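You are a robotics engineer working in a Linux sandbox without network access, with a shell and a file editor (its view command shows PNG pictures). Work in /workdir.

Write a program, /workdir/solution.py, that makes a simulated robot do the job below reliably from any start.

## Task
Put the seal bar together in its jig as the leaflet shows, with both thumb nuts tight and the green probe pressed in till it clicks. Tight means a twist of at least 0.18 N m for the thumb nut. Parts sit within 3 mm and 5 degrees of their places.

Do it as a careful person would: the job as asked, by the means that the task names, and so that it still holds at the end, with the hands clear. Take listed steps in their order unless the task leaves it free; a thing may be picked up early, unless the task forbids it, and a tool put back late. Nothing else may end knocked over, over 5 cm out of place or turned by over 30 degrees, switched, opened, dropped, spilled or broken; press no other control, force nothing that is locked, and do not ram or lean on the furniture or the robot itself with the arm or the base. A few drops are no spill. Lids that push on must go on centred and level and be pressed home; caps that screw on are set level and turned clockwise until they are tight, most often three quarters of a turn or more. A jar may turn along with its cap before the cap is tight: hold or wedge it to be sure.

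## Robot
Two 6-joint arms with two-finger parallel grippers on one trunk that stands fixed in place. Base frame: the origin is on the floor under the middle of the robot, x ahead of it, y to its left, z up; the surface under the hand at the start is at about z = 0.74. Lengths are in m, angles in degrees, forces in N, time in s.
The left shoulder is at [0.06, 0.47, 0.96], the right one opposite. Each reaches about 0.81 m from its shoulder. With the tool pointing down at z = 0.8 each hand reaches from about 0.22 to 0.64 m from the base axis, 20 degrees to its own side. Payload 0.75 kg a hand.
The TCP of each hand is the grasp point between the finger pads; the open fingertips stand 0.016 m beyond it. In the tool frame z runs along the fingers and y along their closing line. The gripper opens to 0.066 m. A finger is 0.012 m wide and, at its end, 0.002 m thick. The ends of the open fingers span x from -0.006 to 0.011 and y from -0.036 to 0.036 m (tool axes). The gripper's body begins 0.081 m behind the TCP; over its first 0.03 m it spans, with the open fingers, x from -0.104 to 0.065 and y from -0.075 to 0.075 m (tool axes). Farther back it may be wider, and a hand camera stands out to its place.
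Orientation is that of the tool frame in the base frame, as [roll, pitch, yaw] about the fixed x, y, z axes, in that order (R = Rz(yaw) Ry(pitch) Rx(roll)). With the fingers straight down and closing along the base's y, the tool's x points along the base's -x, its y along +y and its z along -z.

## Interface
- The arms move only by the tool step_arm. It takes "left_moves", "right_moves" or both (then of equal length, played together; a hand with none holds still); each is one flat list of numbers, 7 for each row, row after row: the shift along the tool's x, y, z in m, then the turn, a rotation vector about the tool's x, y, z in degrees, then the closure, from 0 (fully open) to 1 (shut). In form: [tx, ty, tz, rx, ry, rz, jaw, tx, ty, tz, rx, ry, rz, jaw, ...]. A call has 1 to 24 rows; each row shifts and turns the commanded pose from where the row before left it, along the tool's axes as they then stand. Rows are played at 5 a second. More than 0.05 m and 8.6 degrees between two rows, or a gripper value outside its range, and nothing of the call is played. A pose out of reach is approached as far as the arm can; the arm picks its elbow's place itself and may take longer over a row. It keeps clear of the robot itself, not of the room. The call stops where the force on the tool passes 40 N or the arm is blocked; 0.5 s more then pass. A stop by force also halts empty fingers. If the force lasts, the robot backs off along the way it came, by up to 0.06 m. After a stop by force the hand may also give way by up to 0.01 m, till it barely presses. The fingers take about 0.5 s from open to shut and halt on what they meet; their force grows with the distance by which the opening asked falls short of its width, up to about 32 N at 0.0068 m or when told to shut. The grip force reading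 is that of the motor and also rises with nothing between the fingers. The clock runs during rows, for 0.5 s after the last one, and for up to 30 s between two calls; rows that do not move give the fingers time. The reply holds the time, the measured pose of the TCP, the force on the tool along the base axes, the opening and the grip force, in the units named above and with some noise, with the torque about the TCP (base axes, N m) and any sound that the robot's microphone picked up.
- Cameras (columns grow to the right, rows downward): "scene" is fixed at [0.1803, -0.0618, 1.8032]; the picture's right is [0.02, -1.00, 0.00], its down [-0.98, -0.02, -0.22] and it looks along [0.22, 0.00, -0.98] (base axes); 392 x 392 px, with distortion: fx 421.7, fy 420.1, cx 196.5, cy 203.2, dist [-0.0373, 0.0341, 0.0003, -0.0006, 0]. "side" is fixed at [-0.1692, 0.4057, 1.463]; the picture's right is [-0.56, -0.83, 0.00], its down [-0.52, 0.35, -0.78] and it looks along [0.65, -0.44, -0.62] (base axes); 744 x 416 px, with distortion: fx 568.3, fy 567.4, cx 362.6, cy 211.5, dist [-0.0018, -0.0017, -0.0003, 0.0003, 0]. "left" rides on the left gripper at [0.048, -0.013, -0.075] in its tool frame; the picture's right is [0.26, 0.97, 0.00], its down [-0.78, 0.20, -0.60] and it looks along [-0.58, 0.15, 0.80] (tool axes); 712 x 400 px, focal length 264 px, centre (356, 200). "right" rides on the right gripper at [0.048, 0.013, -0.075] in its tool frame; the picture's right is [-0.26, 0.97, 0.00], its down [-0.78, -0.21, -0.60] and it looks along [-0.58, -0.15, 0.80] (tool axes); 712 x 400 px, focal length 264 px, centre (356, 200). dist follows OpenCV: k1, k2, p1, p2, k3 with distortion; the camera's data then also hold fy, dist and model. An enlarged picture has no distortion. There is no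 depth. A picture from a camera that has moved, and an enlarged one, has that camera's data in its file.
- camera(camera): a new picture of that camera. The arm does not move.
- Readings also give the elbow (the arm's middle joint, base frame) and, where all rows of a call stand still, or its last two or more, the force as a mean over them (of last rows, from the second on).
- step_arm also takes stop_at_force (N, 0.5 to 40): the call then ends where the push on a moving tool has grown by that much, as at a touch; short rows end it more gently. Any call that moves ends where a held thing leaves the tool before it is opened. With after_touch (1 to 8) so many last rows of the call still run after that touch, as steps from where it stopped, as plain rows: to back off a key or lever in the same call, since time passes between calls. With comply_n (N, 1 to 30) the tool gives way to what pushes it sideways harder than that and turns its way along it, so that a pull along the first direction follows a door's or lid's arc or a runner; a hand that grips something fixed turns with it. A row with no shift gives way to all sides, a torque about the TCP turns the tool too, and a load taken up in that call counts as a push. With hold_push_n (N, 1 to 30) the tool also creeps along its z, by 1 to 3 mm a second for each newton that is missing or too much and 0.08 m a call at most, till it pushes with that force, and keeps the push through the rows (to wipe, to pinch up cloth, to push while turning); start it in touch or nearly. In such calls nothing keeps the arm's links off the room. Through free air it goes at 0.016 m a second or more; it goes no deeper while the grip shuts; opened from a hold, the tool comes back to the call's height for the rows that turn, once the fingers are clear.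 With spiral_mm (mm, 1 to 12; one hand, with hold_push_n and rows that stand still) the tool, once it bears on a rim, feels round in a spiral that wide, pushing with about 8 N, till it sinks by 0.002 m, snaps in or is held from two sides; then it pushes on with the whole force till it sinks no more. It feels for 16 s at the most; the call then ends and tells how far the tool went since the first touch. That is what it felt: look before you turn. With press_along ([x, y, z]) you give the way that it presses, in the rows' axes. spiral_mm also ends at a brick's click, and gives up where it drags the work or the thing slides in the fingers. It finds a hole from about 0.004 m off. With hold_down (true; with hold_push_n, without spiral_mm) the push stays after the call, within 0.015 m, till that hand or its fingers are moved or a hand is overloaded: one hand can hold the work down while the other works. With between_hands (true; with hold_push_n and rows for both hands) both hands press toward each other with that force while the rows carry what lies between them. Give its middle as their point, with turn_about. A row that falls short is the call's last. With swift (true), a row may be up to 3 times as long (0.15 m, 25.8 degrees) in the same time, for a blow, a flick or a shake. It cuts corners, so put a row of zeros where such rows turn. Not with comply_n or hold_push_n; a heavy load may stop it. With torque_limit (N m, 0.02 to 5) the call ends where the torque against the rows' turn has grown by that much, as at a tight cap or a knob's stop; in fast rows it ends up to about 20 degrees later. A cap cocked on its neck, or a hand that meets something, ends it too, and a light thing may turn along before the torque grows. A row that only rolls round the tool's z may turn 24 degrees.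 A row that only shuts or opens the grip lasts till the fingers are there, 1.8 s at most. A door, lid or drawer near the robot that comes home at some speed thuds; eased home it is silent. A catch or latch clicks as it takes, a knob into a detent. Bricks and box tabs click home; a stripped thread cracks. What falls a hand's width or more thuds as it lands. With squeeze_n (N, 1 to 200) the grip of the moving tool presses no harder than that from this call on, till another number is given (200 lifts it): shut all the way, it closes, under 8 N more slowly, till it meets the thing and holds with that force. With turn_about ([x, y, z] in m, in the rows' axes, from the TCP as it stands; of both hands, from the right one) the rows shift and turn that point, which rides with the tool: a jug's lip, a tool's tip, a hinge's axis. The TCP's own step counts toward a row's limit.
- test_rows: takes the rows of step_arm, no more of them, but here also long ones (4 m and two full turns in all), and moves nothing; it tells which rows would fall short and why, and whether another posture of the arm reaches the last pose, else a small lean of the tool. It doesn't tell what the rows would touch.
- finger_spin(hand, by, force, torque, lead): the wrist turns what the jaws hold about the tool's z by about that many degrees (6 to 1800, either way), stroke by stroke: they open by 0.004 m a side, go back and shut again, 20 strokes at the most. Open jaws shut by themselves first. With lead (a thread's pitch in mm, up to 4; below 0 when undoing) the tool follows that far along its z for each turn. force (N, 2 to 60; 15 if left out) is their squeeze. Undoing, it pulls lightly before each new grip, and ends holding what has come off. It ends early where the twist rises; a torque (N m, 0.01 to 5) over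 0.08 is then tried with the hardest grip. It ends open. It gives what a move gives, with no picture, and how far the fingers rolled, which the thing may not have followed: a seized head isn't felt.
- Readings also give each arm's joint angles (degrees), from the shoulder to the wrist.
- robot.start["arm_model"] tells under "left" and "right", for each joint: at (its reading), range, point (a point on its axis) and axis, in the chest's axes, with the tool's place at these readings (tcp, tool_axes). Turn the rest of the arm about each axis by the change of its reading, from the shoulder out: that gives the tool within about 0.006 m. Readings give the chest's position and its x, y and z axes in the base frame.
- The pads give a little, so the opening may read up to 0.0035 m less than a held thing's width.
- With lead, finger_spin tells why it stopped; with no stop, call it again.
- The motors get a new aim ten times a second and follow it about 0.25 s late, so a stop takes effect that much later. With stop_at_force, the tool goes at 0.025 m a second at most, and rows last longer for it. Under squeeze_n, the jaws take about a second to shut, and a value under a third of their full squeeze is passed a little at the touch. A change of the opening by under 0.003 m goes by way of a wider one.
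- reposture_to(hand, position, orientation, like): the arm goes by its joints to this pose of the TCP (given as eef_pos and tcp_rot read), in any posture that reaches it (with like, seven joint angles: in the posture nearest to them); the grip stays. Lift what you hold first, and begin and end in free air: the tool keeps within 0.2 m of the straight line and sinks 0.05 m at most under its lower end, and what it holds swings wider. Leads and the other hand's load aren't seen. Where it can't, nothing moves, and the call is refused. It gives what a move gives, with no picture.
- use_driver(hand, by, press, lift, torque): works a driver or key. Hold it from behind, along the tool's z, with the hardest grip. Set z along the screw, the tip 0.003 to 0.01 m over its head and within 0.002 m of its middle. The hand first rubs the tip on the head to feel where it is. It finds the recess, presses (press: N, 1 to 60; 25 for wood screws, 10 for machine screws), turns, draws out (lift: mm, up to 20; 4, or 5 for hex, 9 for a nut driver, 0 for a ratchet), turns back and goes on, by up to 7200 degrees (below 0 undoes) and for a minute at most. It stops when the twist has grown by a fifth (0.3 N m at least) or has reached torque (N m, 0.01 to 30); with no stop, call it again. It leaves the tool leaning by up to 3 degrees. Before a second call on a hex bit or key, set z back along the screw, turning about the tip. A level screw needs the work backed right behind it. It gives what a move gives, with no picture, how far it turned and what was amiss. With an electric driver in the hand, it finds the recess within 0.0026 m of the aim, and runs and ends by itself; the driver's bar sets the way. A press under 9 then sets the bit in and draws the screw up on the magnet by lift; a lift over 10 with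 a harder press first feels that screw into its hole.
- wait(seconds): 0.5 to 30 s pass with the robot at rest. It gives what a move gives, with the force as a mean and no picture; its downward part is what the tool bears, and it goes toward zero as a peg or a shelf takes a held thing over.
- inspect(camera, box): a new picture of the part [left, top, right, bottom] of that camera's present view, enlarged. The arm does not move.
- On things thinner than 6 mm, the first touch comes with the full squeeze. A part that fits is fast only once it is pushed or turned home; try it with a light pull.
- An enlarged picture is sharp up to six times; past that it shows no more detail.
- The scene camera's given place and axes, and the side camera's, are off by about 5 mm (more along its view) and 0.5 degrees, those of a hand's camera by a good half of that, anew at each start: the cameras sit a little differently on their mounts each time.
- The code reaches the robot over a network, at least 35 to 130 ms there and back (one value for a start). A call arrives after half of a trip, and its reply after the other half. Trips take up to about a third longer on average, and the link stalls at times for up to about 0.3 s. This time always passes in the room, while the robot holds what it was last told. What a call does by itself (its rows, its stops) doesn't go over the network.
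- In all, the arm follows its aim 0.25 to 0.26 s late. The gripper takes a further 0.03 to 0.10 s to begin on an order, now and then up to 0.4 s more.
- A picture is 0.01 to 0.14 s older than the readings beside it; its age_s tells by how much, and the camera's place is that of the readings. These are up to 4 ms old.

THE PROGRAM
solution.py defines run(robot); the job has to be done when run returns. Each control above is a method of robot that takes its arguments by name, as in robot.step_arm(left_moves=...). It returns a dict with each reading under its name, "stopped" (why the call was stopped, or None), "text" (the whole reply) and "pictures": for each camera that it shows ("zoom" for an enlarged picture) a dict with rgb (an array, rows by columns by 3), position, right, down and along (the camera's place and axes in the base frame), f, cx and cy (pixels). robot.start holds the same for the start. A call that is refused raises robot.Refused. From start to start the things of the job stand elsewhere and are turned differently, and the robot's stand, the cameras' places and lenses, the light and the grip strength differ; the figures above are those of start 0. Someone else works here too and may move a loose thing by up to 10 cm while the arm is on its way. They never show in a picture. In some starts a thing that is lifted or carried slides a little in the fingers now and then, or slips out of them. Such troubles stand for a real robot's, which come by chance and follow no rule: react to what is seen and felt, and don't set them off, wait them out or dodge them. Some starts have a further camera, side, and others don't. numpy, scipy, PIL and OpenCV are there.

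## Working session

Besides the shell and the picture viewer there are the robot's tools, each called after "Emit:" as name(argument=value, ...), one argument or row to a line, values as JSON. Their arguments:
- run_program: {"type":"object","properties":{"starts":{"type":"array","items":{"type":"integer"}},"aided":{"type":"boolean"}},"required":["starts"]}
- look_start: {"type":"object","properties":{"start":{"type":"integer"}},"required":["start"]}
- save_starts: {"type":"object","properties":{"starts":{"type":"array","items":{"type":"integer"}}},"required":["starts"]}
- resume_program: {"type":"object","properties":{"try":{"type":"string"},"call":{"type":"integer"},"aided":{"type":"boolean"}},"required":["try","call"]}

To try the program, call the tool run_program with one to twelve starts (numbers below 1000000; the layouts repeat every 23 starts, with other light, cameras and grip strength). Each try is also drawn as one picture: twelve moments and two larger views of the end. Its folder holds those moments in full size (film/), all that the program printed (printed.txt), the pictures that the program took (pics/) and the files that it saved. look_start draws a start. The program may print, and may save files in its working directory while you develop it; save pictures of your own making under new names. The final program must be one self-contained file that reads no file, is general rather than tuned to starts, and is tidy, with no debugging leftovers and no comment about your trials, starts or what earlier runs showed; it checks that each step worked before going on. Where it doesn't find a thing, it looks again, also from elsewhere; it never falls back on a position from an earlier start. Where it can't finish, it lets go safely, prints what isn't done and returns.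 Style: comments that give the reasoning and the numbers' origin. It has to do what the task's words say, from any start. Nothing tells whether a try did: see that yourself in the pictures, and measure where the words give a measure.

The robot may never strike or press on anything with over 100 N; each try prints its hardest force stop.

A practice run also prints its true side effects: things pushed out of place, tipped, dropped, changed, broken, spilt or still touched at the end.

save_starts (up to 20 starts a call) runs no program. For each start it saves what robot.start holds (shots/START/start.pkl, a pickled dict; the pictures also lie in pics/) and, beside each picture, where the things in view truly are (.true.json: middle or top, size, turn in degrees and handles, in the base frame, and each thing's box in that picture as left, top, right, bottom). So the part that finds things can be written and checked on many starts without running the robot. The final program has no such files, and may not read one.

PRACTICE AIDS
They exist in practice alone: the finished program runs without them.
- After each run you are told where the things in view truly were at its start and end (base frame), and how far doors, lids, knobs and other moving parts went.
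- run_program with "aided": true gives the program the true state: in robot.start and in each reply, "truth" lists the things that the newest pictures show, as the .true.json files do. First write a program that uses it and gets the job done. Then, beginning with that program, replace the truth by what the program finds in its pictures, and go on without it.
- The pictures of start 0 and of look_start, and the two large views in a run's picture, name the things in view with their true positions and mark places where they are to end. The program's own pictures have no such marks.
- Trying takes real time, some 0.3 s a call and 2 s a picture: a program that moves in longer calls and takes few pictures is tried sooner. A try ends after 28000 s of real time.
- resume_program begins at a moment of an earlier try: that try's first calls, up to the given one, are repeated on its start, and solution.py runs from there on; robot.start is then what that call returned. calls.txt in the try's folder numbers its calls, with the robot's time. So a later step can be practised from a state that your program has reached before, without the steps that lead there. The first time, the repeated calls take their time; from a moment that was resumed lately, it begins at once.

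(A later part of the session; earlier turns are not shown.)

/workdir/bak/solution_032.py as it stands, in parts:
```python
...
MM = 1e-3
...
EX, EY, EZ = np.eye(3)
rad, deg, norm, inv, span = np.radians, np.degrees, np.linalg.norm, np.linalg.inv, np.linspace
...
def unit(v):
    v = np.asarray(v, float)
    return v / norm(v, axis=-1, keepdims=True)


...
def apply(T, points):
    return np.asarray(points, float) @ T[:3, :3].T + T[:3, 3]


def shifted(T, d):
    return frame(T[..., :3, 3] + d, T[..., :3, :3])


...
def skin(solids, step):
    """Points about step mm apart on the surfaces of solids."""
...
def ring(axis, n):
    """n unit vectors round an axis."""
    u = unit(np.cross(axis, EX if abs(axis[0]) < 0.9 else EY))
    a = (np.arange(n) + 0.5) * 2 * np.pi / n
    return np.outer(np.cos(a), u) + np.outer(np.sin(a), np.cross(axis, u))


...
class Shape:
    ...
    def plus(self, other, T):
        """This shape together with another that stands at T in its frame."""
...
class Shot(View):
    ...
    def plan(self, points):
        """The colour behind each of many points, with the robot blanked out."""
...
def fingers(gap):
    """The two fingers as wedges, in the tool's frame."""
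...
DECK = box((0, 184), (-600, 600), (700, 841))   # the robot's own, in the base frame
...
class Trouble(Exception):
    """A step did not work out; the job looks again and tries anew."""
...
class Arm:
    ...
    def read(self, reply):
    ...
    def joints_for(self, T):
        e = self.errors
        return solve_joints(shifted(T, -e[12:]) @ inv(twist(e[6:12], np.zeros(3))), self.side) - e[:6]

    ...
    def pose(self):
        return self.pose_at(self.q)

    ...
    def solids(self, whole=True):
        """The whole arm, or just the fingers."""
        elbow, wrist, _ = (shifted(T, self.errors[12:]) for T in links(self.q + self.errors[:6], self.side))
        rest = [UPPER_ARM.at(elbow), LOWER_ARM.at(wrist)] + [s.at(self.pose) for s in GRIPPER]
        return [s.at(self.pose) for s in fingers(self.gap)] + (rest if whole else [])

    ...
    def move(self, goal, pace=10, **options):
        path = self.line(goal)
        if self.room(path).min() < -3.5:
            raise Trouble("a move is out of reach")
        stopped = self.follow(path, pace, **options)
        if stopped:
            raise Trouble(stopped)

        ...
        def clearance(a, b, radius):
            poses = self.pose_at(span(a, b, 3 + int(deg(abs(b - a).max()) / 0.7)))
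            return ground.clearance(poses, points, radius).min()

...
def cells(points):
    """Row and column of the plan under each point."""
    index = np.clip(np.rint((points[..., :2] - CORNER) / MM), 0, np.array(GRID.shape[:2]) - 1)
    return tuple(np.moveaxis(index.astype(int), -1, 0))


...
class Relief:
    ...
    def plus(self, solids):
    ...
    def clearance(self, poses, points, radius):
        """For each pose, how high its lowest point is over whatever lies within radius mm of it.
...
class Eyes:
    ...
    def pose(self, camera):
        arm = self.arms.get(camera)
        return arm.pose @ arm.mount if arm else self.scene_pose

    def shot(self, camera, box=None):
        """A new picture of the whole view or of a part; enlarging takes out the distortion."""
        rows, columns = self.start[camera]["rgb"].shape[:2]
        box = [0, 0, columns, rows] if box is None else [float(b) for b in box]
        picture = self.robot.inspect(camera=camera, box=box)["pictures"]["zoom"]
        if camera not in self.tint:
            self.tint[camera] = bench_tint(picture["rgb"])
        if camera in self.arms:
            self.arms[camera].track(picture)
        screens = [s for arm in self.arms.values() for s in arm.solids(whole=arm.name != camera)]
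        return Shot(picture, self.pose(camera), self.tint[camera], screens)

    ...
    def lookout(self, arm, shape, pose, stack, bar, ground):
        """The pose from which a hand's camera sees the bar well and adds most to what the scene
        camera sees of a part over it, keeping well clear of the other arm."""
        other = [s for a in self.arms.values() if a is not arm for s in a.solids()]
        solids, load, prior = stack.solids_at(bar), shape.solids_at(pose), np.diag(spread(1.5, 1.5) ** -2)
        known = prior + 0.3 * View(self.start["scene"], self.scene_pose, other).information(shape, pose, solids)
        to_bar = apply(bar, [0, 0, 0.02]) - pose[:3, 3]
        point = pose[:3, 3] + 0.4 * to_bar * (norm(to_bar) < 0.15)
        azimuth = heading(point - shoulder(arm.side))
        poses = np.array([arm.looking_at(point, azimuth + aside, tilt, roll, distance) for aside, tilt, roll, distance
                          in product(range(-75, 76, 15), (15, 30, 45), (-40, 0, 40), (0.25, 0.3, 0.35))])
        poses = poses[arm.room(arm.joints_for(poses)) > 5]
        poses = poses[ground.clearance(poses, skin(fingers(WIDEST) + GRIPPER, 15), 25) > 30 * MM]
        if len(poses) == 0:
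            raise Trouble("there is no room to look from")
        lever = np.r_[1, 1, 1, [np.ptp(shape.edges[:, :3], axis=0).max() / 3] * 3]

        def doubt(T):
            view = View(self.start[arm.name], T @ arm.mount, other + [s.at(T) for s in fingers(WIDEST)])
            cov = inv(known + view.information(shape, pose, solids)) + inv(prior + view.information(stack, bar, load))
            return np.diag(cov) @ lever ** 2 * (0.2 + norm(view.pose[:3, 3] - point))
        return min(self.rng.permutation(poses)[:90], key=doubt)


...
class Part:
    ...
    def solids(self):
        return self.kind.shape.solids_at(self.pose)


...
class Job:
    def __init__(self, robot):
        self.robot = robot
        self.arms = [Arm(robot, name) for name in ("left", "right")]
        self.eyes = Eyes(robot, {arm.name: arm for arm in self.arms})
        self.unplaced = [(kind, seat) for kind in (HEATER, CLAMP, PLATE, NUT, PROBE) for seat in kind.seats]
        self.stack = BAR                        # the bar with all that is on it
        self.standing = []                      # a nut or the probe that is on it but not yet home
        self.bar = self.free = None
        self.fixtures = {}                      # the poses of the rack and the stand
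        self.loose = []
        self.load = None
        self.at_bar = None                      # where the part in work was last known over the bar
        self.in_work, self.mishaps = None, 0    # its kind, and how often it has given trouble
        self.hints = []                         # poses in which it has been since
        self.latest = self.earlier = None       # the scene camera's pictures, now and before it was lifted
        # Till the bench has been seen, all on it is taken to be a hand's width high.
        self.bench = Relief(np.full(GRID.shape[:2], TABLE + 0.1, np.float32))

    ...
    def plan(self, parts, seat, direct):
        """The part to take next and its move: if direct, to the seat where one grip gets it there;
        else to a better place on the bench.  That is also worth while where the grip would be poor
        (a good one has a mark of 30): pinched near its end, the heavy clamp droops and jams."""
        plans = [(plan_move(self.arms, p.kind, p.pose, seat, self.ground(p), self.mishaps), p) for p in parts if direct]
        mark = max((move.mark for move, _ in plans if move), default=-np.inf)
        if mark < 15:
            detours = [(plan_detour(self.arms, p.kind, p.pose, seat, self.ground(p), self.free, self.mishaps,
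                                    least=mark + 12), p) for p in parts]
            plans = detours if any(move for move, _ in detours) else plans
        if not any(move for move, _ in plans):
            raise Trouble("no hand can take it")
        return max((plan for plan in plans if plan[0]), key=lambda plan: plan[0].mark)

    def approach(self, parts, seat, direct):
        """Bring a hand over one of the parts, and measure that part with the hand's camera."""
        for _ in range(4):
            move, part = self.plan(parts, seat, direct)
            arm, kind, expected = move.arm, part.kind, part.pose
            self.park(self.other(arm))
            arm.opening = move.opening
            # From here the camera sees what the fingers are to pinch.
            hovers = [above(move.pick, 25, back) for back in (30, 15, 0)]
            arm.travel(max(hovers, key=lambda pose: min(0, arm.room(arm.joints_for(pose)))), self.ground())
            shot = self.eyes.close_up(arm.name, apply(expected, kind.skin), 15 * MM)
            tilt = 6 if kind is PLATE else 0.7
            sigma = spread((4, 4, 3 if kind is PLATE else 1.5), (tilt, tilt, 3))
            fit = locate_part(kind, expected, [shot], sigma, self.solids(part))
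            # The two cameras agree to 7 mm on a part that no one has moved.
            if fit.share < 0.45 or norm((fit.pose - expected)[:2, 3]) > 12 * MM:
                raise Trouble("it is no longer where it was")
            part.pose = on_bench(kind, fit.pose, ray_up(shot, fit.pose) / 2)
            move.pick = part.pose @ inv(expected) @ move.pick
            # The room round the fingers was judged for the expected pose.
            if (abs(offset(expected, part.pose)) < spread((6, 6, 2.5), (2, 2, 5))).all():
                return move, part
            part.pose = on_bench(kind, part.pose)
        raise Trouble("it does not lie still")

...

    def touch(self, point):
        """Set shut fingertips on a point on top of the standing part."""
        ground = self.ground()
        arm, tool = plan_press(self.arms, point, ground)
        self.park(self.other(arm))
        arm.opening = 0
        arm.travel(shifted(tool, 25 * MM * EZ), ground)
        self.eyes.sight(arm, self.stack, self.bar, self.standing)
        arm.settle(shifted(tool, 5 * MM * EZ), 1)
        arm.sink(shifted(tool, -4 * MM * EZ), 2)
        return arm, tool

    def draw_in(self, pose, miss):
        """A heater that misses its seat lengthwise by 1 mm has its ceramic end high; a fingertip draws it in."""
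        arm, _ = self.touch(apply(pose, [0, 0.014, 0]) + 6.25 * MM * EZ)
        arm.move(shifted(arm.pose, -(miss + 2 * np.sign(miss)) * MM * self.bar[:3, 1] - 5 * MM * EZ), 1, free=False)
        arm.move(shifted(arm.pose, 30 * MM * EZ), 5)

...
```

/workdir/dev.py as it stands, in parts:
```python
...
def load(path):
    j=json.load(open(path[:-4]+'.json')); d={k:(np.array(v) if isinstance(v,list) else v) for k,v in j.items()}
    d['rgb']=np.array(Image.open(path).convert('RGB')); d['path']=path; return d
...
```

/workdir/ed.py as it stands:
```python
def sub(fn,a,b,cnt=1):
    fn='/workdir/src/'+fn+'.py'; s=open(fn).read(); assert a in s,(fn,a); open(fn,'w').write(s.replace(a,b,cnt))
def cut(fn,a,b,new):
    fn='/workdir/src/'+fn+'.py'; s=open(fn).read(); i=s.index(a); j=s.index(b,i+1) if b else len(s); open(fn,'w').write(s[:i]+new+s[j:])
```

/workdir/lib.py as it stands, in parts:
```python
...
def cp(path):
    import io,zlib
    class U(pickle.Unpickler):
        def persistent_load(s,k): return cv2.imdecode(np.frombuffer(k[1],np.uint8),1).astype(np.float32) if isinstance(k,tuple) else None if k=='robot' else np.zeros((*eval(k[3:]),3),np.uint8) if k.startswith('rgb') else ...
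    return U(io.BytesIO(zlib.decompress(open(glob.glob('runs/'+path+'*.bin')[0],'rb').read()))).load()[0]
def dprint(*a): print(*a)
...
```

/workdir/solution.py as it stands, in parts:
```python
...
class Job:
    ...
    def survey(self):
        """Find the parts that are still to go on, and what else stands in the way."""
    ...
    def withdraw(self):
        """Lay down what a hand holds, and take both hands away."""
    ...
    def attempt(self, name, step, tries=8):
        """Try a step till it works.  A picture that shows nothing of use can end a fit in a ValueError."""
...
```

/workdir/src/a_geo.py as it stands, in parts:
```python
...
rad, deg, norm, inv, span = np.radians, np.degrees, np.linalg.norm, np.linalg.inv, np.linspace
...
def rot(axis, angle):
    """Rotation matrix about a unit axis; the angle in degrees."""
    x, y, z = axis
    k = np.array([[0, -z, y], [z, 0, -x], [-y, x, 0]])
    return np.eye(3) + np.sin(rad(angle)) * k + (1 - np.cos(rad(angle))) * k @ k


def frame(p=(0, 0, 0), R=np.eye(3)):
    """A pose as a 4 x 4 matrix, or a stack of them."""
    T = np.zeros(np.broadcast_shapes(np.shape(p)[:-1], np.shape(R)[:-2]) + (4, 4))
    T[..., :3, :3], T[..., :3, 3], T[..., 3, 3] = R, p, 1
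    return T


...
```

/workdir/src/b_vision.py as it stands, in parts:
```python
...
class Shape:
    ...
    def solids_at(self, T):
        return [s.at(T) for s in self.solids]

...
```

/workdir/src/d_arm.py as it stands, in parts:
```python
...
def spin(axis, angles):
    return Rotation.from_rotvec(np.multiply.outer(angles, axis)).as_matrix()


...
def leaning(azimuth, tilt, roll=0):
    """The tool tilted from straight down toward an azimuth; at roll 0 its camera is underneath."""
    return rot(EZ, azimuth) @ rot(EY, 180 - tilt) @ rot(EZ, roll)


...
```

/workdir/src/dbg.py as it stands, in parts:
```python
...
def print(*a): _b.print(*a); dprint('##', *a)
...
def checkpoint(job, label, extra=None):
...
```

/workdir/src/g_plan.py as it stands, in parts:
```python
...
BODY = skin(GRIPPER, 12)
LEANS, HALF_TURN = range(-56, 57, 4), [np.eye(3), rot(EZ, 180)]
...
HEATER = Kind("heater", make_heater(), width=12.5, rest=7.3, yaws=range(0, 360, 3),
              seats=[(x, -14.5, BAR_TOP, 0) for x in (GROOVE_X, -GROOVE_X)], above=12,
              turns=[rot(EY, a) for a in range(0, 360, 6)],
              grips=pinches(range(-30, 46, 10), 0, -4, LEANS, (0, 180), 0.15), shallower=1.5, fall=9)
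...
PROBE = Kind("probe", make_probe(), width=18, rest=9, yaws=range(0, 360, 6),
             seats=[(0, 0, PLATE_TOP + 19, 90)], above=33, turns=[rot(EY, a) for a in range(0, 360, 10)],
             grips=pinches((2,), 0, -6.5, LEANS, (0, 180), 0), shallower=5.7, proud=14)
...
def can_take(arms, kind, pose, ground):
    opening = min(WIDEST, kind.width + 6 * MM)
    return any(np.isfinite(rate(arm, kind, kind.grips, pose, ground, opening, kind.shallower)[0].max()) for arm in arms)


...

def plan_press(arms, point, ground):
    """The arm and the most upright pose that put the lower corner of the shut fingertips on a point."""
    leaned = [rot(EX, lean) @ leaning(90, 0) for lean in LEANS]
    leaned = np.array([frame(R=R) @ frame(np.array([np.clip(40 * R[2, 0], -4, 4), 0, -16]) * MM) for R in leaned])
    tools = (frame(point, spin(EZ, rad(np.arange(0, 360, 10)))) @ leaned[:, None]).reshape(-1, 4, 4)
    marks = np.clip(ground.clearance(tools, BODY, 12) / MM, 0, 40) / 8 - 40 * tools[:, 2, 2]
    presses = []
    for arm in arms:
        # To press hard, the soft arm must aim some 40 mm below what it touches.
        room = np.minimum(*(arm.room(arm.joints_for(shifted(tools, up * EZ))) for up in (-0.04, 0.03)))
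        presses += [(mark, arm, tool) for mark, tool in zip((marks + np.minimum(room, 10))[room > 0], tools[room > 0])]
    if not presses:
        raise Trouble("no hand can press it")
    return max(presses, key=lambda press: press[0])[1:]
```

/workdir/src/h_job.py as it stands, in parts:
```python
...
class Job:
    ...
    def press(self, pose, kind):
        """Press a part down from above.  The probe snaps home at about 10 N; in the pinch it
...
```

```bash
cd /workdir && cat ed.py build.sh clean.sh && python3 - <<'E'
from ed import *
sub('g_plan','''def plan_press(arms, point, ground):
    """The arm and the most upright pose that put the lower corner of the shut fingertips on a point."""
''','''def plan_drag(arms, kind, pose, ground, bar):
    """A shift over the free bench, if it can be toward the room in front of the bar, after which
    a hand can take a part even if that has lagged by a third."""
    ways = [length * MM * way for length in (45, 75) for way in ring(EZ, 16)]
    inward = unit((bar[:3, 3] - 0.12 * EX - pose[:3, 3]) * [1, 1, 0])
    for way in sorted(ways, key=lambda way: norm(way) / 0.05 - unit(way) @ inward):
        poses = shifted(pose, np.outer(span(1 / 3, 1, 7), way))
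        if ground.clearance(poses, kind.skin, -2).min() > -2 * MM:
            if all(can_take(arms, kind, there, ground) for there in poses[[3, 6]]):
                return way
    raise Trouble("no hand can take it")


def plan_press(arms, point, ground, way):
    """The arm and the most upright pose that put the lower corner of the shut fingertips on a point,
    and from which they can go on by way."""
''')
sub('g_plan','''    marks = np.clip(ground.clearance(tools, BODY, 12) / MM, 0, 40) / 8 - 40 * tools[:, 2, 2]
''','''    hand = np.vstack([BODY] + [point for point in skin(fingers(0), 5) if point[2] < -4 * MM])
    tools = tools[np.min([ground.clearance(shifted(tools, t * way), hand, 5) for t in (0, 0.5, 1)], axis=0) > 3 * MM]
    if len(tools) == 0:
        raise Trouble("there is no room to press it")
    marks = np.clip(ground.clearance(tools, BODY, 12) / MM, 0, 40) / 8 - 40 * tools[:, 2, 2]
''')
sub('g_plan','''        room = np.minimum(*(arm.room(arm.joints_for(shifted(tools, up * EZ))) for up in (-0.04, 0.03)))
''','''        ends = [along + up * EZ for along in (0, way) for up in (-0.04, 0.03)]
        room = np.min([arm.room(arm.joints_for(shifted(tools, end))) for end in ends], axis=0)
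''')
sub('h_job','''    def touch(self, point):
        """Set shut fingertips on a point on top of the standing part."""
        ground = self.ground()
        arm, tool = plan_press(self.arms, point, ground)
''','''    def touch(self, point, way=0 * EX):
        """Set shut fingertips on a point on top of a part, with room to go on by way."""
        ground = self.ground()
        arm, tool = plan_press(self.arms, point, ground, way)
''')
sub('h_job','''    def draw_in(self, pose, miss):''','''    def drag(self, part):
        """Slide a part that no hand can pinch, such as a slab against the deck, under a fingertip."""
        way = plan_drag(self.arms, part.kind, part.pose, self.ground(part), self.bar)
        middle = part.pose[:3, 3]
        arm, _ = self.touch(np.r_[middle[:2], self.ground().heights[cells(middle)]], way)
        dprint('DRAG', arm.name, way * 1e3, arm.pose[:3, 3], arm.pose[:3, 2], arm.upthrust)
        # The pad grips better than the bench does, once it bears twice the heaviest part's weight.
        arm.move(shifted(arm.pose, way), 3, free=False, bear=8)
        dprint('   dragged', arm.pose[:3, 3], arm.upthrust)
        self.hints.append(shifted(part.pose, way))
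        arm.move(shifted(arm.pose, 30 * MM * EZ), 5)

    def draw_in(self, pose, miss):''')
sub('h_job','''        if not any(move for move, _ in plans):
            raise Trouble("no hand can take it")
        return max((plan for plan in plans if plan[0]), key=lambda plan: plan[0].mark)
''','''        return max((plan for plan in plans if plan[0]), key=lambda plan: plan[0].mark, default=(None, parts[0]))
''')
sub('h_job','''            move, part = self.plan(parts, seat, direct)
''','''            move, part = self.plan(parts, seat, direct)
            if move is None:
                self.drag(part)
                raise Trouble("no hand could take it where it lay")
''')
sub('f_eyes','''        screens = [s for arm in self.arms.values() for s in arm.solids(whole=arm.name != camera)]
''','''        screens = [DECK] + [s for arm in self.arms.values() for s in arm.solids(whole=arm.name != camera)]
''')
sub('f_eyes','''        other = [s for a in self.arms.values() if a is not arm for s in a.solids()]
''','''        other = [DECK] + [s for a in self.arms.values() if a is not arm for s in a.solids()]
''')
E
cat > q6.py <<'E'
from lib import *
import time
old={}; exec(open('bak/solution_032.py').read(),old)
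def oldpress(arms,point,ground):
    g=dict(globals()); src=open('bak/src_032/g_plan.py').read(); exec(src[src.index('def plan_press'):],g); return g['plan_press'](arms,point,ground)
del old
n=0
for f in sorted(glob.glob('runs/0[23][159]_*/cp_*_standing*')):
    if 'nut' in f: continue
    try: j=cp(f[5:-4])
    except Exception as e: continue
    if not getattr(j,'standing',None): continue
    kind,seat=j.unplaced[0]; T=j.bar@seat
    p=np.r_[T[:2,3],max(s.corners[:,2].max() for s in j.standing)] if kind is PROBE else apply(T,[0,.014,0])+.00625*EZ if kind is HEATER else apply(T,[0,.015,.02])
    g=j.ground(); a,t=oldpress(j.arms,p,g); t0=time.time(); b,u=plan_press(j.arms,p,g,0*EX); n+=1
    if a is not b or abs(t-u).max()>1e-6 or kind is not PROBE: print(f,a.name,b.name,t[:3,2],u[:3,2],round(time.time()-t0,1))
print(n)
o=pickle.load(open('v/q5_0.pkl','rb'))+pickle.load(open('v/q5_1.pkl','rb'))
for lay,f,k,i,T,left,bar in sorted(o,key=lambda x:(x[2],x[4][0,3])):
    j=cp(f[5:-4]); j.standing=[]
    part=j.loose[i]; part.pose=T
    for kind,seat in j.unplaced:
        if kind is part.kind: break
        j.stack=j.stack.plus(kind.shape,seat)
    t0=time.time()
    try:
        way=plan_drag(j.arms,part.kind,T,j.ground(part),j.bar)
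        a,t=plan_press(j.arms,np.r_[T[:2,3],j.ground().heights[cells(T[:3,3])]],j.ground(),way); r=((way*1e3).round()[:2],a.name,t[:3,2].round(2))
    except Trouble as e: r=e
    print(k,lay,T[:2,3].round(3),((T[:3,3]-bar)[:2]*1e3).round(),r,round(time.time()-t0,1))
E
timeout 570 python3 q6.py
```

```text
def sub(fn,a,b,cnt=1):
    fn='/workdir/src/'+fn+'.py'; s=open(fn).read(); assert a in s,(fn,a); open(fn,'w').write(s.replace(a,b,cnt))
def cut(fn,a,b,new):
    fn='/workdir/src/'+fn+'.py'; s=open(fn).read(); i=s.index(a); j=s.index(b,i+1) if b else len(s); open(fn,'w').write(s[:i]+new+s[j:])
#!/bin/bash
# build.sh [extra files]: core modules + extras -> solution.py
cd /workdir; cat src/a_geo.py src/b_vision.py src/c_shapes.py src/d_arm.py src/e_bench.py src/f_eyes.py src/g_plan.py src/h_job.py $(for f in "$@"; do echo src/$f.py; done) > solution.py; python3 -c "exec(open('/workdir/solution.py').read())"
#!/bin/bash
# clean.sh: the final solution.py, without the development lines
cd /workdir; ./build.sh; grep -v "dprint(\|checkpoint(" solution.py > s.tmp; mv s.tmp solution.py; python3 -c "exec(open('/workdir/solution.py').read())"
runs/025_start40/cp_heater_standing_206.bin right right [ 0.2387  0.1378 -0.9613] [ 0.2387  0.1378 -0.9613] 0.4
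runs/025_start41/cp_heater_standing_212.bin left left [ 0.1378 -0.2387 -0.9613] [ 0.1378 -0.2387 -0.9613] 0.4
runs/029_start21/cp_heater_standing_352.bin right right [ 0.171   0.2962 -0.9397] [ 0.171   0.2962 -0.9397] 0.4
runs/029_start22/cp_heater_standing_361.bin right right [ 0.509   0.2939 -0.809 ] [ 0.509   0.2939 -0.809 ] 0.4
runs/031_start57/cp_heater_standing_259.bin left left [ 0.2347 -0.4066 -0.8829] [ 0.2347 -0.4066 -0.8829] 0.3
30
clamp 6 [0.205 0.107] [-216.   54.] (array([ 62., -42.]), 'left', array([-0.34,  0.  , -0.94])) 1.7
clamp 6 [0.213 0.066] [-208.   12.] (array([44., -9.]), 'left', array([-0.21,  0.  , -0.98])) 0.7
clamp 3 [0.215 0.036] [-254.   74.] (array([ 37., -25.]), 'left', array([-0.21,  0.  , -0.98])) 0.8
clamp 3 [0.219 0.126] [-249.  164.] (array([ 37., -25.]), 'left', array([-0.14,  0.  , -0.99])) 1.1
clamp 6 [0.221 0.019] [-200.  -34.] (array([37., 25.]), 'left', array([-0.14,  0.  , -0.99])) 0.7
clamp 6 [0.232 0.066] [-189.   12.] (array([44., -9.]), 'left', array([-0.14,  0.02, -0.99])) 0.8
nut 21 [ 0.583 -0.068] [ 56. -32.] no hand can press it 0.9
nut 9 [ 0.587 -0.08 ] [ 61. -35.] no hand can press it 0.8
nut 9 [ 0.589 -0.069] [ 64. -24.] no hand can press it 0.8
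nut 9 [ 0.591 -0.084] [ 65. -40.] (array([ -9., -44.]), 'right', array([ 0.16,  0.44, -0.88])) 0.7
nut 9 [ 0.595 -0.077] [ 69. -33.] (array([ -9., -44.]), 'right', array([ 0.12,  0.68, -0.72])) 0.7
nut 9 [ 0.596 -0.036] [71.  9.] no hand can press it 0.9
nut 9 [ 0.633 -0.075] [108. -31.] no hand can press it 0.6
nut 8 [ 0.634 -0.096] [ 59. -98.] (array([ -9., -44.]), 'right', array([ 0.45,  0.38, -0.81])) 0.6
nut 15 [ 0.658 -0.05 ] [  92. -167.] no hand can press it 0.4
nut 15 [ 0.659 -0.133] [  93. -251.] (array([-25.,  37.]), 'right', array([ 0.45,  0.38, -0.81])) 0.5
nut 10 [ 0.662 -0.062] [ 142. -126.] no hand can press it 0.5
nut 15 [ 0.668 -0.037] [ 102. -155.] no hand can press it 0.5
nut 15 [ 0.676 -0.02 ] [ 110. -137.] no hand can press it 0.5
nut 10 [ 0.681 -0.051] [ 160. -114.] no hand can press it 0.5
nut 8 [ 0.697 -0.062] [123. -64.] no hand can press it 0.5
nut 8 [ 0.71  -0.207] [ 135. -209.] (array([-37.,  25.]), 'right', array([ 0.73,  0.13, -0.67])) 0.5
nut 8 [ 0.72  -0.055] [145. -57.] no hand can take it 0.1
nut 8 [ 0.727 -0.163] [ 152. -166.] no hand can press it 0.5
nut 8 [ 0.728 -0.119] [ 153. -121.] no hand can press it 0.5
nut 8 [ 0.731 -0.15 ] [ 156. -152.] no hand can press it 0.5
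nut 15 [ 0.732 -0.144] [ 166. -261.] no hand can take it 0.2
nut 8 [ 0.734 -0.164] [ 159. -166.] no hand can press it 0.5
nut 8 [ 0.736 -0.051] [161. -53.] no hand can take it 0.1
nut 8 [ 0.745 -0.156] [ 170. -158.] no hand can press it 0.5
nut 8 [ 0.746 -0.253] [ 171. -256.] no hand can press it 0.5
nut 8 [ 0.756 -0.271] [ 181. -273.] no hand can press it 0.5
nut 4 [ 0.759 -0.289] [ 233. -251.] no hand can press it 0.5
nut 4 [ 0.77 -0.32] [ 244. -282.] no hand can press it 0.5
nut 4 [ 0.772 -0.277] [ 245. -239.] no hand can press it 0.5
nut 4 [ 0.776 -0.332] [ 250. -295.] no hand can press it 0.5
nut 4 [ 0.791 -0.294] [ 264. -256.] no hand can press it 0.5
nut 8 [ 0.795 -0.248] [ 220. -250.] no hand can take it 0.1
nut 4 [ 0.818 -0.282] [ 291. -245.] no hand can take it 0.1
plate 13 [ 0.219 -0.148] [-305. -168.] (array([74., 15.]), 'right', array([-0.21,  0.  , -0.98])) 2.3
plate 6 [ 0.232 -0.083] [-188. -136.] (array([44.,  9.]), 'right', array([-0.21,  0.  , -0.98])) 0.7
plate 13 [ 0.243 -0.148] [-281. -169.] (array([37., 25.]), 'right', array([-0.21,  0.  , -0.98])) 0.8
plate 13 [ 0.245 -0.085] [-279. -105.] (array([37., 25.]), 'right', array([-0.21,  0.  , -0.98])) 0.6
plate 20 [ 0.565 -0.1  ] [ 87. -74.] (array([ -9., -44.]), 'right', array([ 0.32,  0.12, -0.94])) 0.9
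plate 20 [ 0.573 -0.148] [  95. -122.] (array([-25.,  37.]), 'right', array([ 0.34, -0.  , -0.94])) 0.6
plate 20 [ 0.582 -0.127] [ 104. -101.] (array([-37., -25.]), 'right', array([ 0.4 ,  0.07, -0.91])) 0.8
plate 20 [ 0.586 -0.114] [108. -88.] (array([-37., -25.]), 'right', array([ 0.4 ,  0.07, -0.91])) 0.8
plate 20 [ 0.595 -0.113] [117. -87.] (array([-44.,  -9.]), 'right', array([ 0.46,  0.08, -0.88])) 0.8
plate 20 [ 0.595 -0.128] [ 117. -101.] (array([-44.,   9.]), 'right', array([ 0.46,  0.08, -0.88])) 0.7
plate 20 [ 0.598 -0.109] [120. -83.] no hand can take it 1.1
probe 9 [ 0.568 -0.216] [  43. -172.] (array([-44.,   9.]), 'right', array([ 0.07, -0.  , -1.  ])) 0.6
probe 18 [0.599 0.038] [ 65. -24.] no hand can press it 0.5
probe 18 [0.618 0.016] [ 84. -45.] no hand can press it 0.5
probe 18 [0.623 0.021] [ 89. -41.] no hand can press it 0.5
probe 18 [0.641 0.026] [107. -35.] no hand can press it 0.6
probe 18 [0.645 0.067] [111.   5.] no hand can press it 0.6
probe 10 [ 0.754 -0.208] [ 233. -271.] no hand can press it 0.5
probe 10 [ 0.757 -0.186] [ 236. -250.] no hand can press it 0.4
```

```bash
cd /workdir && python3 - <<'E'
import glob,ast,numpy as np
for f in sorted(glob.glob('runs/0[23]*_start*/dbg.txt')):
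    prev=None; picked=set(); 
    for l in open(f):
        if l.startswith('MOVE'): picked.add(l.split()[1])
        if l.startswith('SURVEY'):
            cur=ast.literal_eval(l[7:])
            if prev:
                for k,p in cur:
                    k=k.rstrip('!')
                    same=[np.array(q) for kk,q in prev if kk.rstrip('!')==k]
                    if same and k not in picked and min(np.linalg.norm(np.array(p)-q) for q in same)>15:
                        q=min(same,key=lambda q:np.linalg.norm(np.array(p)-q))
                        print(f.split('/')[1],int(f.split('start')[1].split('/')[0])%23,k,q,'->',p,np.array(p)-q)
            prev=cur; picked=set()
E
```

```text
022_start19 19 clamp [-143.    1.   -0.] -> [-139.0, 77.0, -0.0] [ 4. 76.  0.]
024_start8 8 nut [-171.    2.    2.] -> [-207.0, -83.0, 0.0] [-36. -85.  -2.]
025_start30 7 probe [-120.   23.    9.] -> [-162.0, 25.0, 9.0] [-42.   2.   0.]
025_start38 15 probe [ -28. -247.    9.] -> [21.0, -182.0, 9.0] [49. 65.  0.]
025_start39 16 clamp [-112.  222.   -0.] -> [-105.0, 298.0, -0.0] [ 7. 76.  0.]
027_start30 7 probe [-166.   25.    9.] -> [-186.0, -68.0, 9.0] [-20. -93.   0.]
029_start48 2 nut [ -18. -386.    0.] -> [-72.0, -443.0, 0.0] [-54. -57.   0.]
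029_start55 9 nut [  56. -151.    0.] -> [96.0, -218.0, 0.0] [ 40. -67.   0.]
030_start34 11 nut [ -77. -118.    0.] -> [-72.0, -24.0, -0.0] [ 5. 94. -0.]
030_start75 6 plate [-110. -171.    5.] -> [-106.0, -122.0, 5.0] [ 4. 49.  0.]
031_start51 5 plate [-139. -217.   10.] -> [-135.0, -146.0, 4.0] [ 4. 71. -6.]
031_start68 22 probe [   7. -303.    9.] -> [-41.0, -235.0, 12.0] [-48.  68.   3.]
```

```bash
cd /workdir && python3 - <<'E'
from ed import *
cut('g_plan','def plan_drag(',None,'''def plan_press(arms, point, ground, way):
    """The arm and the most upright pose that put the lower corner of the shut fingertips on a point
    and let them go on by way; or None."""
    leaned = [rot(EX, lean) @ leaning(90, 0) for lean in LEANS]
    leaned = np.array([frame(R=R) @ frame(np.array([np.clip(40 * R[2, 0], -4, 4), 0, -16]) * MM) for R in leaned])
    tools = (frame(point, spin(EZ, rad(np.arange(0, 360, 10)))) @ leaned[:, None]).reshape(-1, 4, 4)
    hand = np.vstack([BODY] + [point for point in skin(fingers(0), 5) if point[2] < -4 * MM])
    clear = np.min([ground.clearance(shifted(tools, t * way), hand, 5) for t in (0, 0.5, 1)], axis=0) > 3 * MM
    marks = np.clip(ground.clearance(tools, BODY, 12) / MM, 0, 40) / 8 - 40 * tools[:, 2, 2]
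    # To press hard, the soft arm must aim some 40 mm below what it touches; dragging takes less.
    ends = [along + up * EZ for along in (0, way) for up in (-0.005 if way.any() else -0.04, 0.03)]
    presses = []
    for arm in arms:
        room = np.min([arm.room(arm.joints_for(shifted(tools, end))) for end in ends], axis=0)
        fit = clear & (room > 0)
        presses += [(mark, (arm, tool)) for mark, tool in zip((marks + np.minimum(room, 10))[fit], tools[fit])]
    return max(presses, key=lambda press: press[0])[1] if presses else None


def plan_drag(arms, kind, pose, ground, bar):
    """The point on top of a part, and a shift over the free bench after which a hand can take it even
    if it has lagged by a third.  Short shifts toward the room in front of the bar are tried first."""
    with_part = ground.plus(kind.shape.solids_at(pose))
    top = np.r_[pose[:2, 3], with_part.heights[cells(pose[:3, 3])]]
    inward = unit((bar[:3, 3] - 0.12 * EX - top) * [1, 1, 0])
    ways = [length * MM * way for length in (45, 75) for way in ring(EZ, 16)]
    for way in sorted(ways, key=lambda way: norm(way) / 0.05 - unit(way) @ inward):
        poses = shifted(pose, np.outer(span(1 / 3, 1, 7), way))
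        if ground.clearance(poses, kind.skin, -2).min() > -2 * MM and plan_press(arms, top, with_part, way):
            if all(can_take(arms, kind, there, ground) for there in poses[[3, 6]]):
                return top, way
    raise Trouble("no hand can take it")
''')
sub('h_job','''        arm, tool = plan_press(self.arms, point, ground, way)
''','''        plan = plan_press(self.arms, point, ground, way)
        if plan is None:
            raise Trouble("no hand can press it")
        arm, tool = plan
''')
sub('h_job','''        way = plan_drag(self.arms, part.kind, part.pose, self.ground(part), self.bar)
        middle = part.pose[:3, 3]
        arm, _ = self.touch(np.r_[middle[:2], self.ground().heights[cells(middle)]], way)
''','''        top, way = plan_drag(self.arms, part.kind, part.pose, self.ground(part), self.bar)
        arm, _ = self.touch(top, way)
''')
s=open('q6.py').read()
s=s.replace("way=plan_drag(j.arms,part.kind,T,j.ground(part),j.bar)","top,way=plan_drag(j.arms,part.kind,T,j.ground(part),j.bar)")
open('q6.py','w').write(s)
E
timeout 570 python3 q6.py | grep -v "^clamp" | cut -c1-130
```

```text
runs/025_start40/cp_heater_standing_206.bin right right [ 0.2387  0.1378 -0.9613] [ 0.2387  0.1378 -0.9613] 0.4
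runs/025_start41/cp_heater_standing_212.bin left left [ 0.1378 -0.2387 -0.9613] [ 0.1378 -0.2387 -0.9613] 0.4
runs/029_start21/cp_heater_standing_352.bin right right [ 0.171   0.2962 -0.9397] [ 0.171   0.2962 -0.9397] 0.4
runs/029_start22/cp_heater_standing_361.bin right right [ 0.509   0.2939 -0.809 ] [ 0.509   0.2939 -0.809 ] 0.4
runs/031_start57/cp_heater_standing_259.bin left left [ 0.2347 -0.4066 -0.8829] [ 0.2347 -0.4066 -0.8829] 0.4
30
nut 21 [ 0.583 -0.068] [ 56. -32.] no hand can take it 5.5
nut 9 [ 0.587 -0.08 ] [ 61. -35.] (array([  9., -44.]), 'right', array([ 0.17,  0.3 , -0.94])) 1.9
nut 9 [ 0.589 -0.069] [ 64. -24.] (array([  9., -44.]), 'right', array([ 0.3 ,  0.17, -0.94])) 2.2
nut 9 [ 0.591 -0.084] [ 65. -40.] (array([ -9., -44.]), 'right', array([ 0.16,  0.44, -0.88])) 1.5
nut 9 [ 0.595 -0.077] [ 69. -33.] (array([ -9., -44.]), 'right', array([ 0.2 ,  0.35, -0.91])) 1.2
nut 9 [ 0.596 -0.036] [71.  9.] (array([ 15., -74.]), 'right', array([ 0.3 ,  0.36, -0.88])) 3.4
nut 9 [ 0.633 -0.075] [108. -31.] (array([-37., -25.]), 'right', array([ 0.25,  0.7 , -0.67])) 1.8
nut 8 [ 0.634 -0.096] [ 59. -98.] (array([ -9., -44.]), 'right', array([ 0.45,  0.38, -0.81])) 2.1
nut 15 [ 0.658 -0.05 ] [  92. -167.] no hand can take it 6.8
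nut 15 [ 0.659 -0.133] [  93. -251.] (array([-25.,  37.]), 'right', array([ 0.45,  0.38, -0.81])) 0.8
nut 10 [ 0.662 -0.062] [ 142. -126.] (array([-44.,   9.]), 'right', array([ 0.74,  0.27, -0.62])) 1.2
nut 15 [ 0.668 -0.037] [ 102. -155.] no hand can take it 6.7
nut 15 [ 0.676 -0.02 ] [ 110. -137.] no hand can take it 6.0
nut 10 [ 0.681 -0.051] [ 160. -114.] no hand can take it 7.2
nut 8 [ 0.697 -0.062] [123. -64.] no hand can take it 8.8
nut 8 [ 0.71  -0.207] [ 135. -209.] (array([-37.,  25.]), 'right', array([ 0.56,  0.32, -0.77])) 1.0
nut 8 [ 0.72  -0.055] [145. -57.] no hand can take it 7.8
nut 8 [ 0.727 -0.163] [ 152. -166.] no hand can take it 7.0
nut 8 [ 0.728 -0.119] [ 153. -121.] no hand can take it 7.0
nut 8 [ 0.731 -0.15 ] [ 156. -152.] no hand can take it 6.6
nut 15 [ 0.732 -0.144] [ 166. -261.] no hand can take it 6.7
nut 8 [ 0.734 -0.164] [ 159. -166.] no hand can take it 6.4
nut 8 [ 0.736 -0.051] [161. -53.] no hand can take it 5.2
nut 8 [ 0.745 -0.156] [ 170. -158.] no hand can take it 4.8
nut 8 [ 0.746 -0.253] [ 171. -256.] (array([-37.,  25.]), 'right', array([ 0.73,  0.13, -0.67])) 0.8
nut 8 [ 0.756 -0.271] [ 181. -273.] (array([-25.,  37.]), 'right', array([ 0.73,  0.13, -0.67])) 1.1
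nut 4 [ 0.759 -0.289] [ 233. -251.] (array([-37.,  25.]), 'right', array([ 0.64,  0.37, -0.67])) 0.8
nut 4 [ 0.77 -0.32] [ 244. -282.] (array([-25.,  37.]), 'right', array([ 0.73,  0.13, -0.67])) 1.2
nut 4 [ 0.772 -0.277] [ 245. -239.] no hand can take it 7.8
nut 4 [ 0.776 -0.332] [ 250. -295.] (array([-25.,  37.]), 'right', array([ 0.73,  0.13, -0.67])) 1.2
nut 4 [ 0.791 -0.294] [ 264. -256.] no hand can take it 9.5
nut 8 [ 0.795 -0.248] [ 220. -250.] no hand can take it 10.4
nut 4 [ 0.818 -0.282] [ 291. -245.] no hand can take it 8.5
plate 13 [ 0.219 -0.148] [-305. -168.] (array([74., 15.]), 'right', array([-0.21,  0.  , -0.98])) 4.6
plate 6 [ 0.232 -0.083] [-188. -136.] (array([44.,  9.]), 'right', array([-0.21,  0.  , -0.98])) 1.0
plate 13 [ 0.243 -0.148] [-281. -169.] (array([37., 25.]), 'right', array([-0.21,  0.  , -0.98])) 1.5
plate 13 [ 0.245 -0.085] [-279. -105.] (array([37., 25.]), 'right', array([-0.21,  0.  , -0.98])) 1.0
plate 20 [ 0.565 -0.1  ] [ 87. -74.] (array([ -9., -44.]), 'right', array([ 0.27,  0.05, -0.96])) 2.1
plate 20 [ 0.573 -0.148] [  95. -122.] (array([-25.,  37.]), 'right', array([ 0.28, -0.  , -0.96])) 0.9
plate 20 [ 0.582 -0.127] [ 104. -101.] (array([-37., -25.]), 'right', array([ 0.34, -0.  , -0.94])) 1.8
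plate 20 [ 0.586 -0.114] [108. -88.] (array([-37., -25.]), 'right', array([ 0.4 ,  0.07, -0.91])) 1.8
plate 20 [ 0.595 -0.113] [117. -87.] (array([-44.,  -9.]), 'right', array([ 0.46,  0.08, -0.88])) 1.7
plate 20 [ 0.595 -0.128] [ 117. -101.] (array([-44.,   9.]), 'right', array([ 0.46,  0.08, -0.88])) 1.4
plate 20 [ 0.598 -0.109] [120. -83.] no hand can take it 4.9
probe 9 [ 0.568 -0.216] [  43. -172.] (array([-44.,   9.]), 'right', array([-0., -0., -1.])) 0.9
probe 18 [0.599 0.038] [ 65. -24.] no hand can take it 4.1
probe 18 [0.618 0.016] [ 84. -45.] no hand can take it 3.9
probe 18 [0.623 0.021] [ 89. -41.] no hand can take it 3.6
probe 18 [0.641 0.026] [107. -35.] no hand can take it 3.8
probe 18 [0.645 0.067] [111.   5.] (array([-9., 44.]), 'left', array([ 0.41, -0.49, -0.77])) 2.9
probe 10 [ 0.754 -0.208] [ 233. -271.] no hand can take it 10.2
probe 10 [ 0.757 -0.186] [ 236. -250.] no hand can take it 10.2
```

```bash
cd /workdir
cat > src/x9.py <<'E'

def run(robot):
    job = Job(robot)
    job.attempt("finding the parts", job.begin)
    if job.bar[0, 3] < 0.45:
        job.attempt("making room", job.make_room)
        while len(job.unplaced) > 4:
            checkpoint(job, 'left%d' % len(job.unplaced))
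            if not job.attempt("fitting", job.fit_next): break
    else:
        for part in list(job.loose):
            if part.kind is not HEATER:
                try:
                    job.drag(part); print('dragged', part.kind.name, part.pose[:2, 3].round(3), job.hints[-1][:2, 3].round(3))
                except Trouble as t: print(part.kind.name, t)
                job.survey()
    job.withdraw()
E
./build.sh x9 dbg
```

```text
(no output)
```

Emit:
run_program(
  starts=[98,9,20],
)

```text
start 98: the program ran to its end; ended at 414 s after 290 calls; force stops 0; side effects: none; picture: runs/033_start98/film.png
truly, at the start (base frame, m): cartridge heater middle [0.419, 0.34, 0.76], turned -90.0 degrees; cartridge heater middle [0.473, 0.34, 0.76], turned -90.0 degrees; heater clamp middle [0.26, 0.112, 0.748], turned 94.0 degrees; insulating plate middle [0.315, -0.107, 0.751], turned 74.0 degrees; thumb nut middle [0.53, 0.119, 0.749], turned 64.0 degrees; thumb nut middle [0.443, -0.162, 0.749], turned -35.0 degrees; temperature probe middle [0.395, -0.261, 0.749], turned 117.0 degrees; seal bar middle [0.425, 0.05, 0.778], turned -90.0 degrees; leaflet middle [0.706, 0.107, 0.873], turned -83.0 degrees
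truly, at the end (base frame, m): cartridge heater middle [0.441, 0.049, 0.768], turned -90.0 degrees; cartridge heater middle [0.409, 0.049, 0.768], turned -90.0 degrees; heater clamp middle [0.425, 0.064, 0.776], turned -90.0 degrees; insulating plate middle [0.315, -0.107, 0.751], turned 74.0 degrees; thumb nut middle [0.53, 0.119, 0.749], turned 64.0 degrees; thumb nut middle [0.443, -0.162, 0.749], turned -35.0 degrees; temperature probe middle [0.395, -0.261, 0.749], turned 117.0 degrees

start 9: the program ran to its end; ended at 248 s after 158 calls; force stops 0; side effects: none; picture: runs/033_start9/film.png
truly, at the start (base frame, m): cartridge heater middle [0.519, 0.24, 0.76], turned -90.0 degrees; cartridge heater middle [0.573, 0.24, 0.76], turned -90.0 degrees; heater clamp middle [0.413, 0.249, 0.748], turned 74.0 degrees; insulating plate middle [0.386, -0.238, 0.751], turned -178.0 degrees; thumb nut middle [0.582, -0.186, 0.749], turned -84.0 degrees; thumb nut middle [0.586, -0.118, 0.749], turned 180.0 degrees; temperature probe middle [0.528, -0.287, 0.749], turned -114.0 degrees; seal bar middle [0.525, -0.05, 0.778], turned -90.0 degrees
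truly, at the end (base frame, m): cartridge heater middle [0.519, 0.24, 0.76], turned -90.0 degrees; cartridge heater middle [0.573, 0.24, 0.76], turned -90.0 degrees; heater clamp middle [0.411, 0.216, 0.748], turned 74.0 degrees; insulating plate middle [0.386, -0.238, 0.751], turned -178.0 degrees; thumb nut middle [0.628, -0.129, 0.749], turned -86.0 degrees; thumb nut middle [0.586, -0.118, 0.749], turned 180.0 degrees; temperature probe middle [0.53, -0.271, 0.749], turned -108.0 degrees
dragged clamp [0.4   0.252] [0.392 0.208]
plate no hand can take it
dragged nut [ 0.571 -0.183] [ 0.612 -0.121]
nut no hand can take it
dragged probe [ 0.499 -0.277] [ 0.484 -0.204]

start 20: the program ran to its end; ended at 228 s after 141 calls; force stops 0; side effects: none; picture: runs/033_start20/film.png
truly, at the start (base frame, m): cartridge heater middle [0.469, 0.24, 0.76], turned -90.0 degrees; cartridge heater middle [0.523, 0.24, 0.76], turned -90.0 degrees; heater clamp middle [0.311, 0.026, 0.748], turned 81.0 degrees; insulating plate middle [0.567, -0.199, 0.745], turned -93.0 degrees; thumb nut middle [0.419, -0.351, 0.749], turned -104.0 degrees; thumb nut middle [0.56, -0.014, 0.749], turned -1.0 degrees; temperature probe middle [0.315, -0.187, 0.749], turned 151.0 degrees; seal bar middle [0.475, -0.05, 0.778], turned -90.0 degrees
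truly, at the end (base frame, m): cartridge heater middle [0.469, 0.24, 0.76], turned -90.0 degrees; cartridge heater middle [0.523, 0.24, 0.76], turned -90.0 degrees; heater clamp middle [0.332, -0.008, 0.748], turned 81.0 degrees; insulating plate middle [0.567, -0.199, 0.745], turned -93.0 degrees; thumb nut middle [0.419, -0.351, 0.749], turned -104.0 degrees; thumb nut middle [0.56, -0.014, 0.749], turned -1.0 degrees; temperature probe middle [0.321, -0.187, 0.749], turned 151.0 degrees
dragged clamp [0.315 0.038] [0.34 0.  ]
plate no hand can take it
nut no hand can take it
nut no hand can take it
dragged probe [ 0.326 -0.16 ] [ 0.284 -0.097]
```

```bash
cd /workdir && grep -E "^(SURVEY|MOVE|DRAG|##|SEATED)|dragged" runs/033_start98/dbg.txt | cut -c1-200; grep -h -E -A1 "^DRAG" runs/033_start9/dbg.txt runs/033_start20/dbg.txt | cut -c1-160
```

```text
SURVEY [('heater', [49.0, 276.0, 20.0]), ('heater', [-5.0, 276.0, 20.0]), ('clamp', [-165.0, 48.0, -0.0]), ('plate', [-110.0, -171.0, 4.0]), ('nut', [18.0, -227.0, 0.0]), ('nut', [106.0, 55.0, 0.0]), 
SURVEY [('heater', [49.0, 276.0, 20.0]), ('heater', [-5.0, 276.0, 20.0]), ('clamp', [-165.0, 48.0, -0.0]), ('plate', [-110.0, -171.0, 4.0]), ('nut', [18.0, -227.0, 0.0]), ('nut', [106.0, 55.0, 0.0]), 
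SURVEY [('heater', [49.0, 276.0, 20.0]), ('heater', [-5.0, 276.0, 20.0]), ('clamp', [-165.0, 48.0, -0.0]), ('plate', [-110.0, -171.0, 4.0]), ('nut', [18.0, -227.0, 0.0]), ('nut', [106.0, 55.0, 0.0]), 
MOVE heater left 32 direct [ -18.   26.  115.   -3.   37. -104.] [0.     0.0009 0.0123 1.    ]
SEATED heater [ 0.2 -0.  -0.2  0.   0.  -0.1] 0.73
SURVEY [('heater', [49.0, 277.0, 20.0]), ('clamp', [-165.0, 48.0, -0.0]), ('plate', [-110.0, -171.0, 5.0]), ('nut', [18.0, -227.0, 0.0]), ('nut', [106.0, 55.0, 0.0]), ('probe', [-13.0, -317.0, 9.0])]
MOVE heater left 32 direct [ -18.   33.  101.    3.   45. -109.] [ 0.    -0.     0.012  1.   ]
SEATED heater [-0.2 -0.6 -0.2  0.1 -0.  -0.1] 0.62
SURVEY [('clamp', [-165.0, 48.0, -0.0]), ('plate', [-110.0, -171.0, 4.0]), ('nut', [18.0, -227.0, 0.0]), ('nut', [106.0, 55.0, 0.0]), ('probe', [-14.0, -317.0, 9.0])]
MOVE clamp left 27 direct [-62.  33. 105.   3.  42.  24.] [-0.    -0.     0.024  1.   ]
SEATED clamp [-0.3  0.1 -0.1 -0.1 -0.1  0.3] 0.85
DRAG left [ -8.7791 -44.1353   0.    ] [0.3998 0.2517 0.7737] [-0.0022  0.0004 -1.    ] 10.6
   dragged [0.3934 0.2119 0.7737] 1.9
--
DRAG right [41.6678 62.3602  0.    ] [ 0.5687 -0.1851  0.7783] [ 0.3017  0.3626 -0.8818] 4.6
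   dragged [ 0.6112 -0.1246  0.777 ] 4.1
--
DRAG right [-14.6318  73.5589   0.    ] [ 0.4997 -0.2783  0.775 ] [ 0.0014 -0.0034 -1.    ] 9.3
   dragged [ 0.4843 -0.2044  0.7704] 0.0
--
DRAG left [ 25.0007 -37.4161  -0.    ] [0.3154 0.0365 0.774 ] [ 0.0027 -0.0049 -1.    ] 5.5
   dragged [ 0.3391 -0.0008  0.7741] 3.1
--
DRAG right [-41.6678  62.3602   0.    ] [ 0.3264 -0.1594  0.7748] [ 0.0015  0.001  -1.    ] 8.6
   dragged [ 0.2827 -0.0996  0.768 ] -1.1
```

```bash
cd /workdir && sed -n 228,275p runs/032_start98/calls.txt | tr '\n' ';'; ls runs/032_start98/pics | grep -v zoom | head
cat > src/x10.py <<'E'

def run(robot):
    job = Job(robot)
    for kind, seat in job.unplaced[:2]:
        job.stack = job.stack.plus(kind.shape, seat)
    del job.unplaced[:2]
    job.attempt("finding the parts", job.begin)
    checkpoint(job, 'left5')
    job.attempt("fitting", job.fit_next)
    job.withdraw()
E
./build.sh x10 dbg
```

```text
228 328.5 s inspect;229 328.9 s inspect;230 329.1 s inspect;231 329.5 s inspect;232 331.8 s inspect;233 332.3 s inspect;234 332.7 s inspect;235 333.4 s inspect;236 334.1 s inspect;237 341.5 s step_arm;238 343.3 s step_arm;239 344.1 s step_arm;240 344.1 s inspect;241 349.7 s step_arm;242 351.7 s inspect;243 352.4 s inspect;244 352.5 s inspect;245 352.6 s inspect;246 352.6 s inspect;247 355.8 s inspect;248 356.1 s inspect;249 356.4 s inspect;250 356.8 s inspect;251 357.1 s inspect;252 357.4 s inspect;253 357.7 s inspect;254 358.0 s inspect;255 358.7 s inspect;256 359.1 s inspect;257 359.2 s inspect;258 359.6 s inspect;259 361.9 s inspect;260 362.4 s inspect;261 362.8 s inspect;262 363.4 s inspect;263 364.0 s inspect;264 364.6 s inspect;265 371.3 s step_arm;266 373.7 s step_arm;267 374.5 s step_arm;268 374.5 s inspect;269 380.1 s step_arm;270 382.4 s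 step_arm;271 383.9 s inspect;272 384.6 s inspect;273 384.7 s inspect;274 384.8 s inspect;275 384.9 s inspect;000_left.json
000_left.png
000_right.json
000_right.png
000_scene.json
000_scene.png
000_side.json
000_side.png
```

Emit:
resume_program(
  try="032_start98",
  call=241,
)

```text
start 98: the program ran to its end; ended at 350 s after 0 calls; force stops 0; side effects: none; picture: runs/034_start98/film.png
truly, at the start (base frame, m): cartridge heater middle [0.419, 0.34, 0.76], turned -90.0 degrees; cartridge heater middle [0.473, 0.34, 0.76], turned -90.0 degrees; heater clamp middle [0.26, 0.112, 0.748], turned 94.0 degrees; insulating plate middle [0.315, -0.107, 0.751], turned 74.0 degrees; thumb nut middle [0.53, 0.119, 0.749], turned 64.0 degrees; thumb nut middle [0.443, -0.162, 0.749], turned -35.0 degrees; temperature probe middle [0.395, -0.261, 0.749], turned 117.0 degrees; seal bar middle [0.425, 0.05, 0.778], turned -90.0 degrees; leaflet middle [0.706, 0.107, 0.873], turned -83.0 degrees
truly, at the end (base frame, m): cartridge heater middle [0.442, 0.048, 0.768], turned -90.0 degrees; cartridge heater middle [0.41, 0.048, 0.768], turned -90.0 degrees; heater clamp middle [0.211, 0.074, 0.748], turned 96.0 degrees; insulating plate middle [0.315, -0.107, 0.751], turned 74.0 degrees; thumb nut middle [0.53, 0.119, 0.749], turned 64.0 degrees; thumb nut middle [0.443, -0.162, 0.749], turned -35.0 degrees; temperature probe middle [0.395, -0.261, 0.749], turned 117.0 degrees
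un
    job = Job(robot)
  File "solution.py", line 1469, in __init__
    self.arms = [Arm(robot, name) for name in ("left", "right")]
                 ~~~^^^^^^^^^^^^^
  File "solution.py", line 696, in __init__
    self.given_mount = inv(self.reading) @ camera_pose(robot.start["pictures"][name])
                                                       ~~~~~~~~~~~~~~~~~~~~~~~^^^^^^
KeyError: 'left'
```

```bash
cd /workdir && python3 - <<'E'
from ed import *
sub('x10','''    job = Job(robot)
''','''    r = robot.wait(seconds=1)
    robot.start = dict(r, pictures={c: robot.camera(camera=c)['pictures'][c] for c in ('scene', 'left', 'right')})
    job = Job(robot)
''')
E
./build.sh x10 dbg
```

```text
(no output)
```

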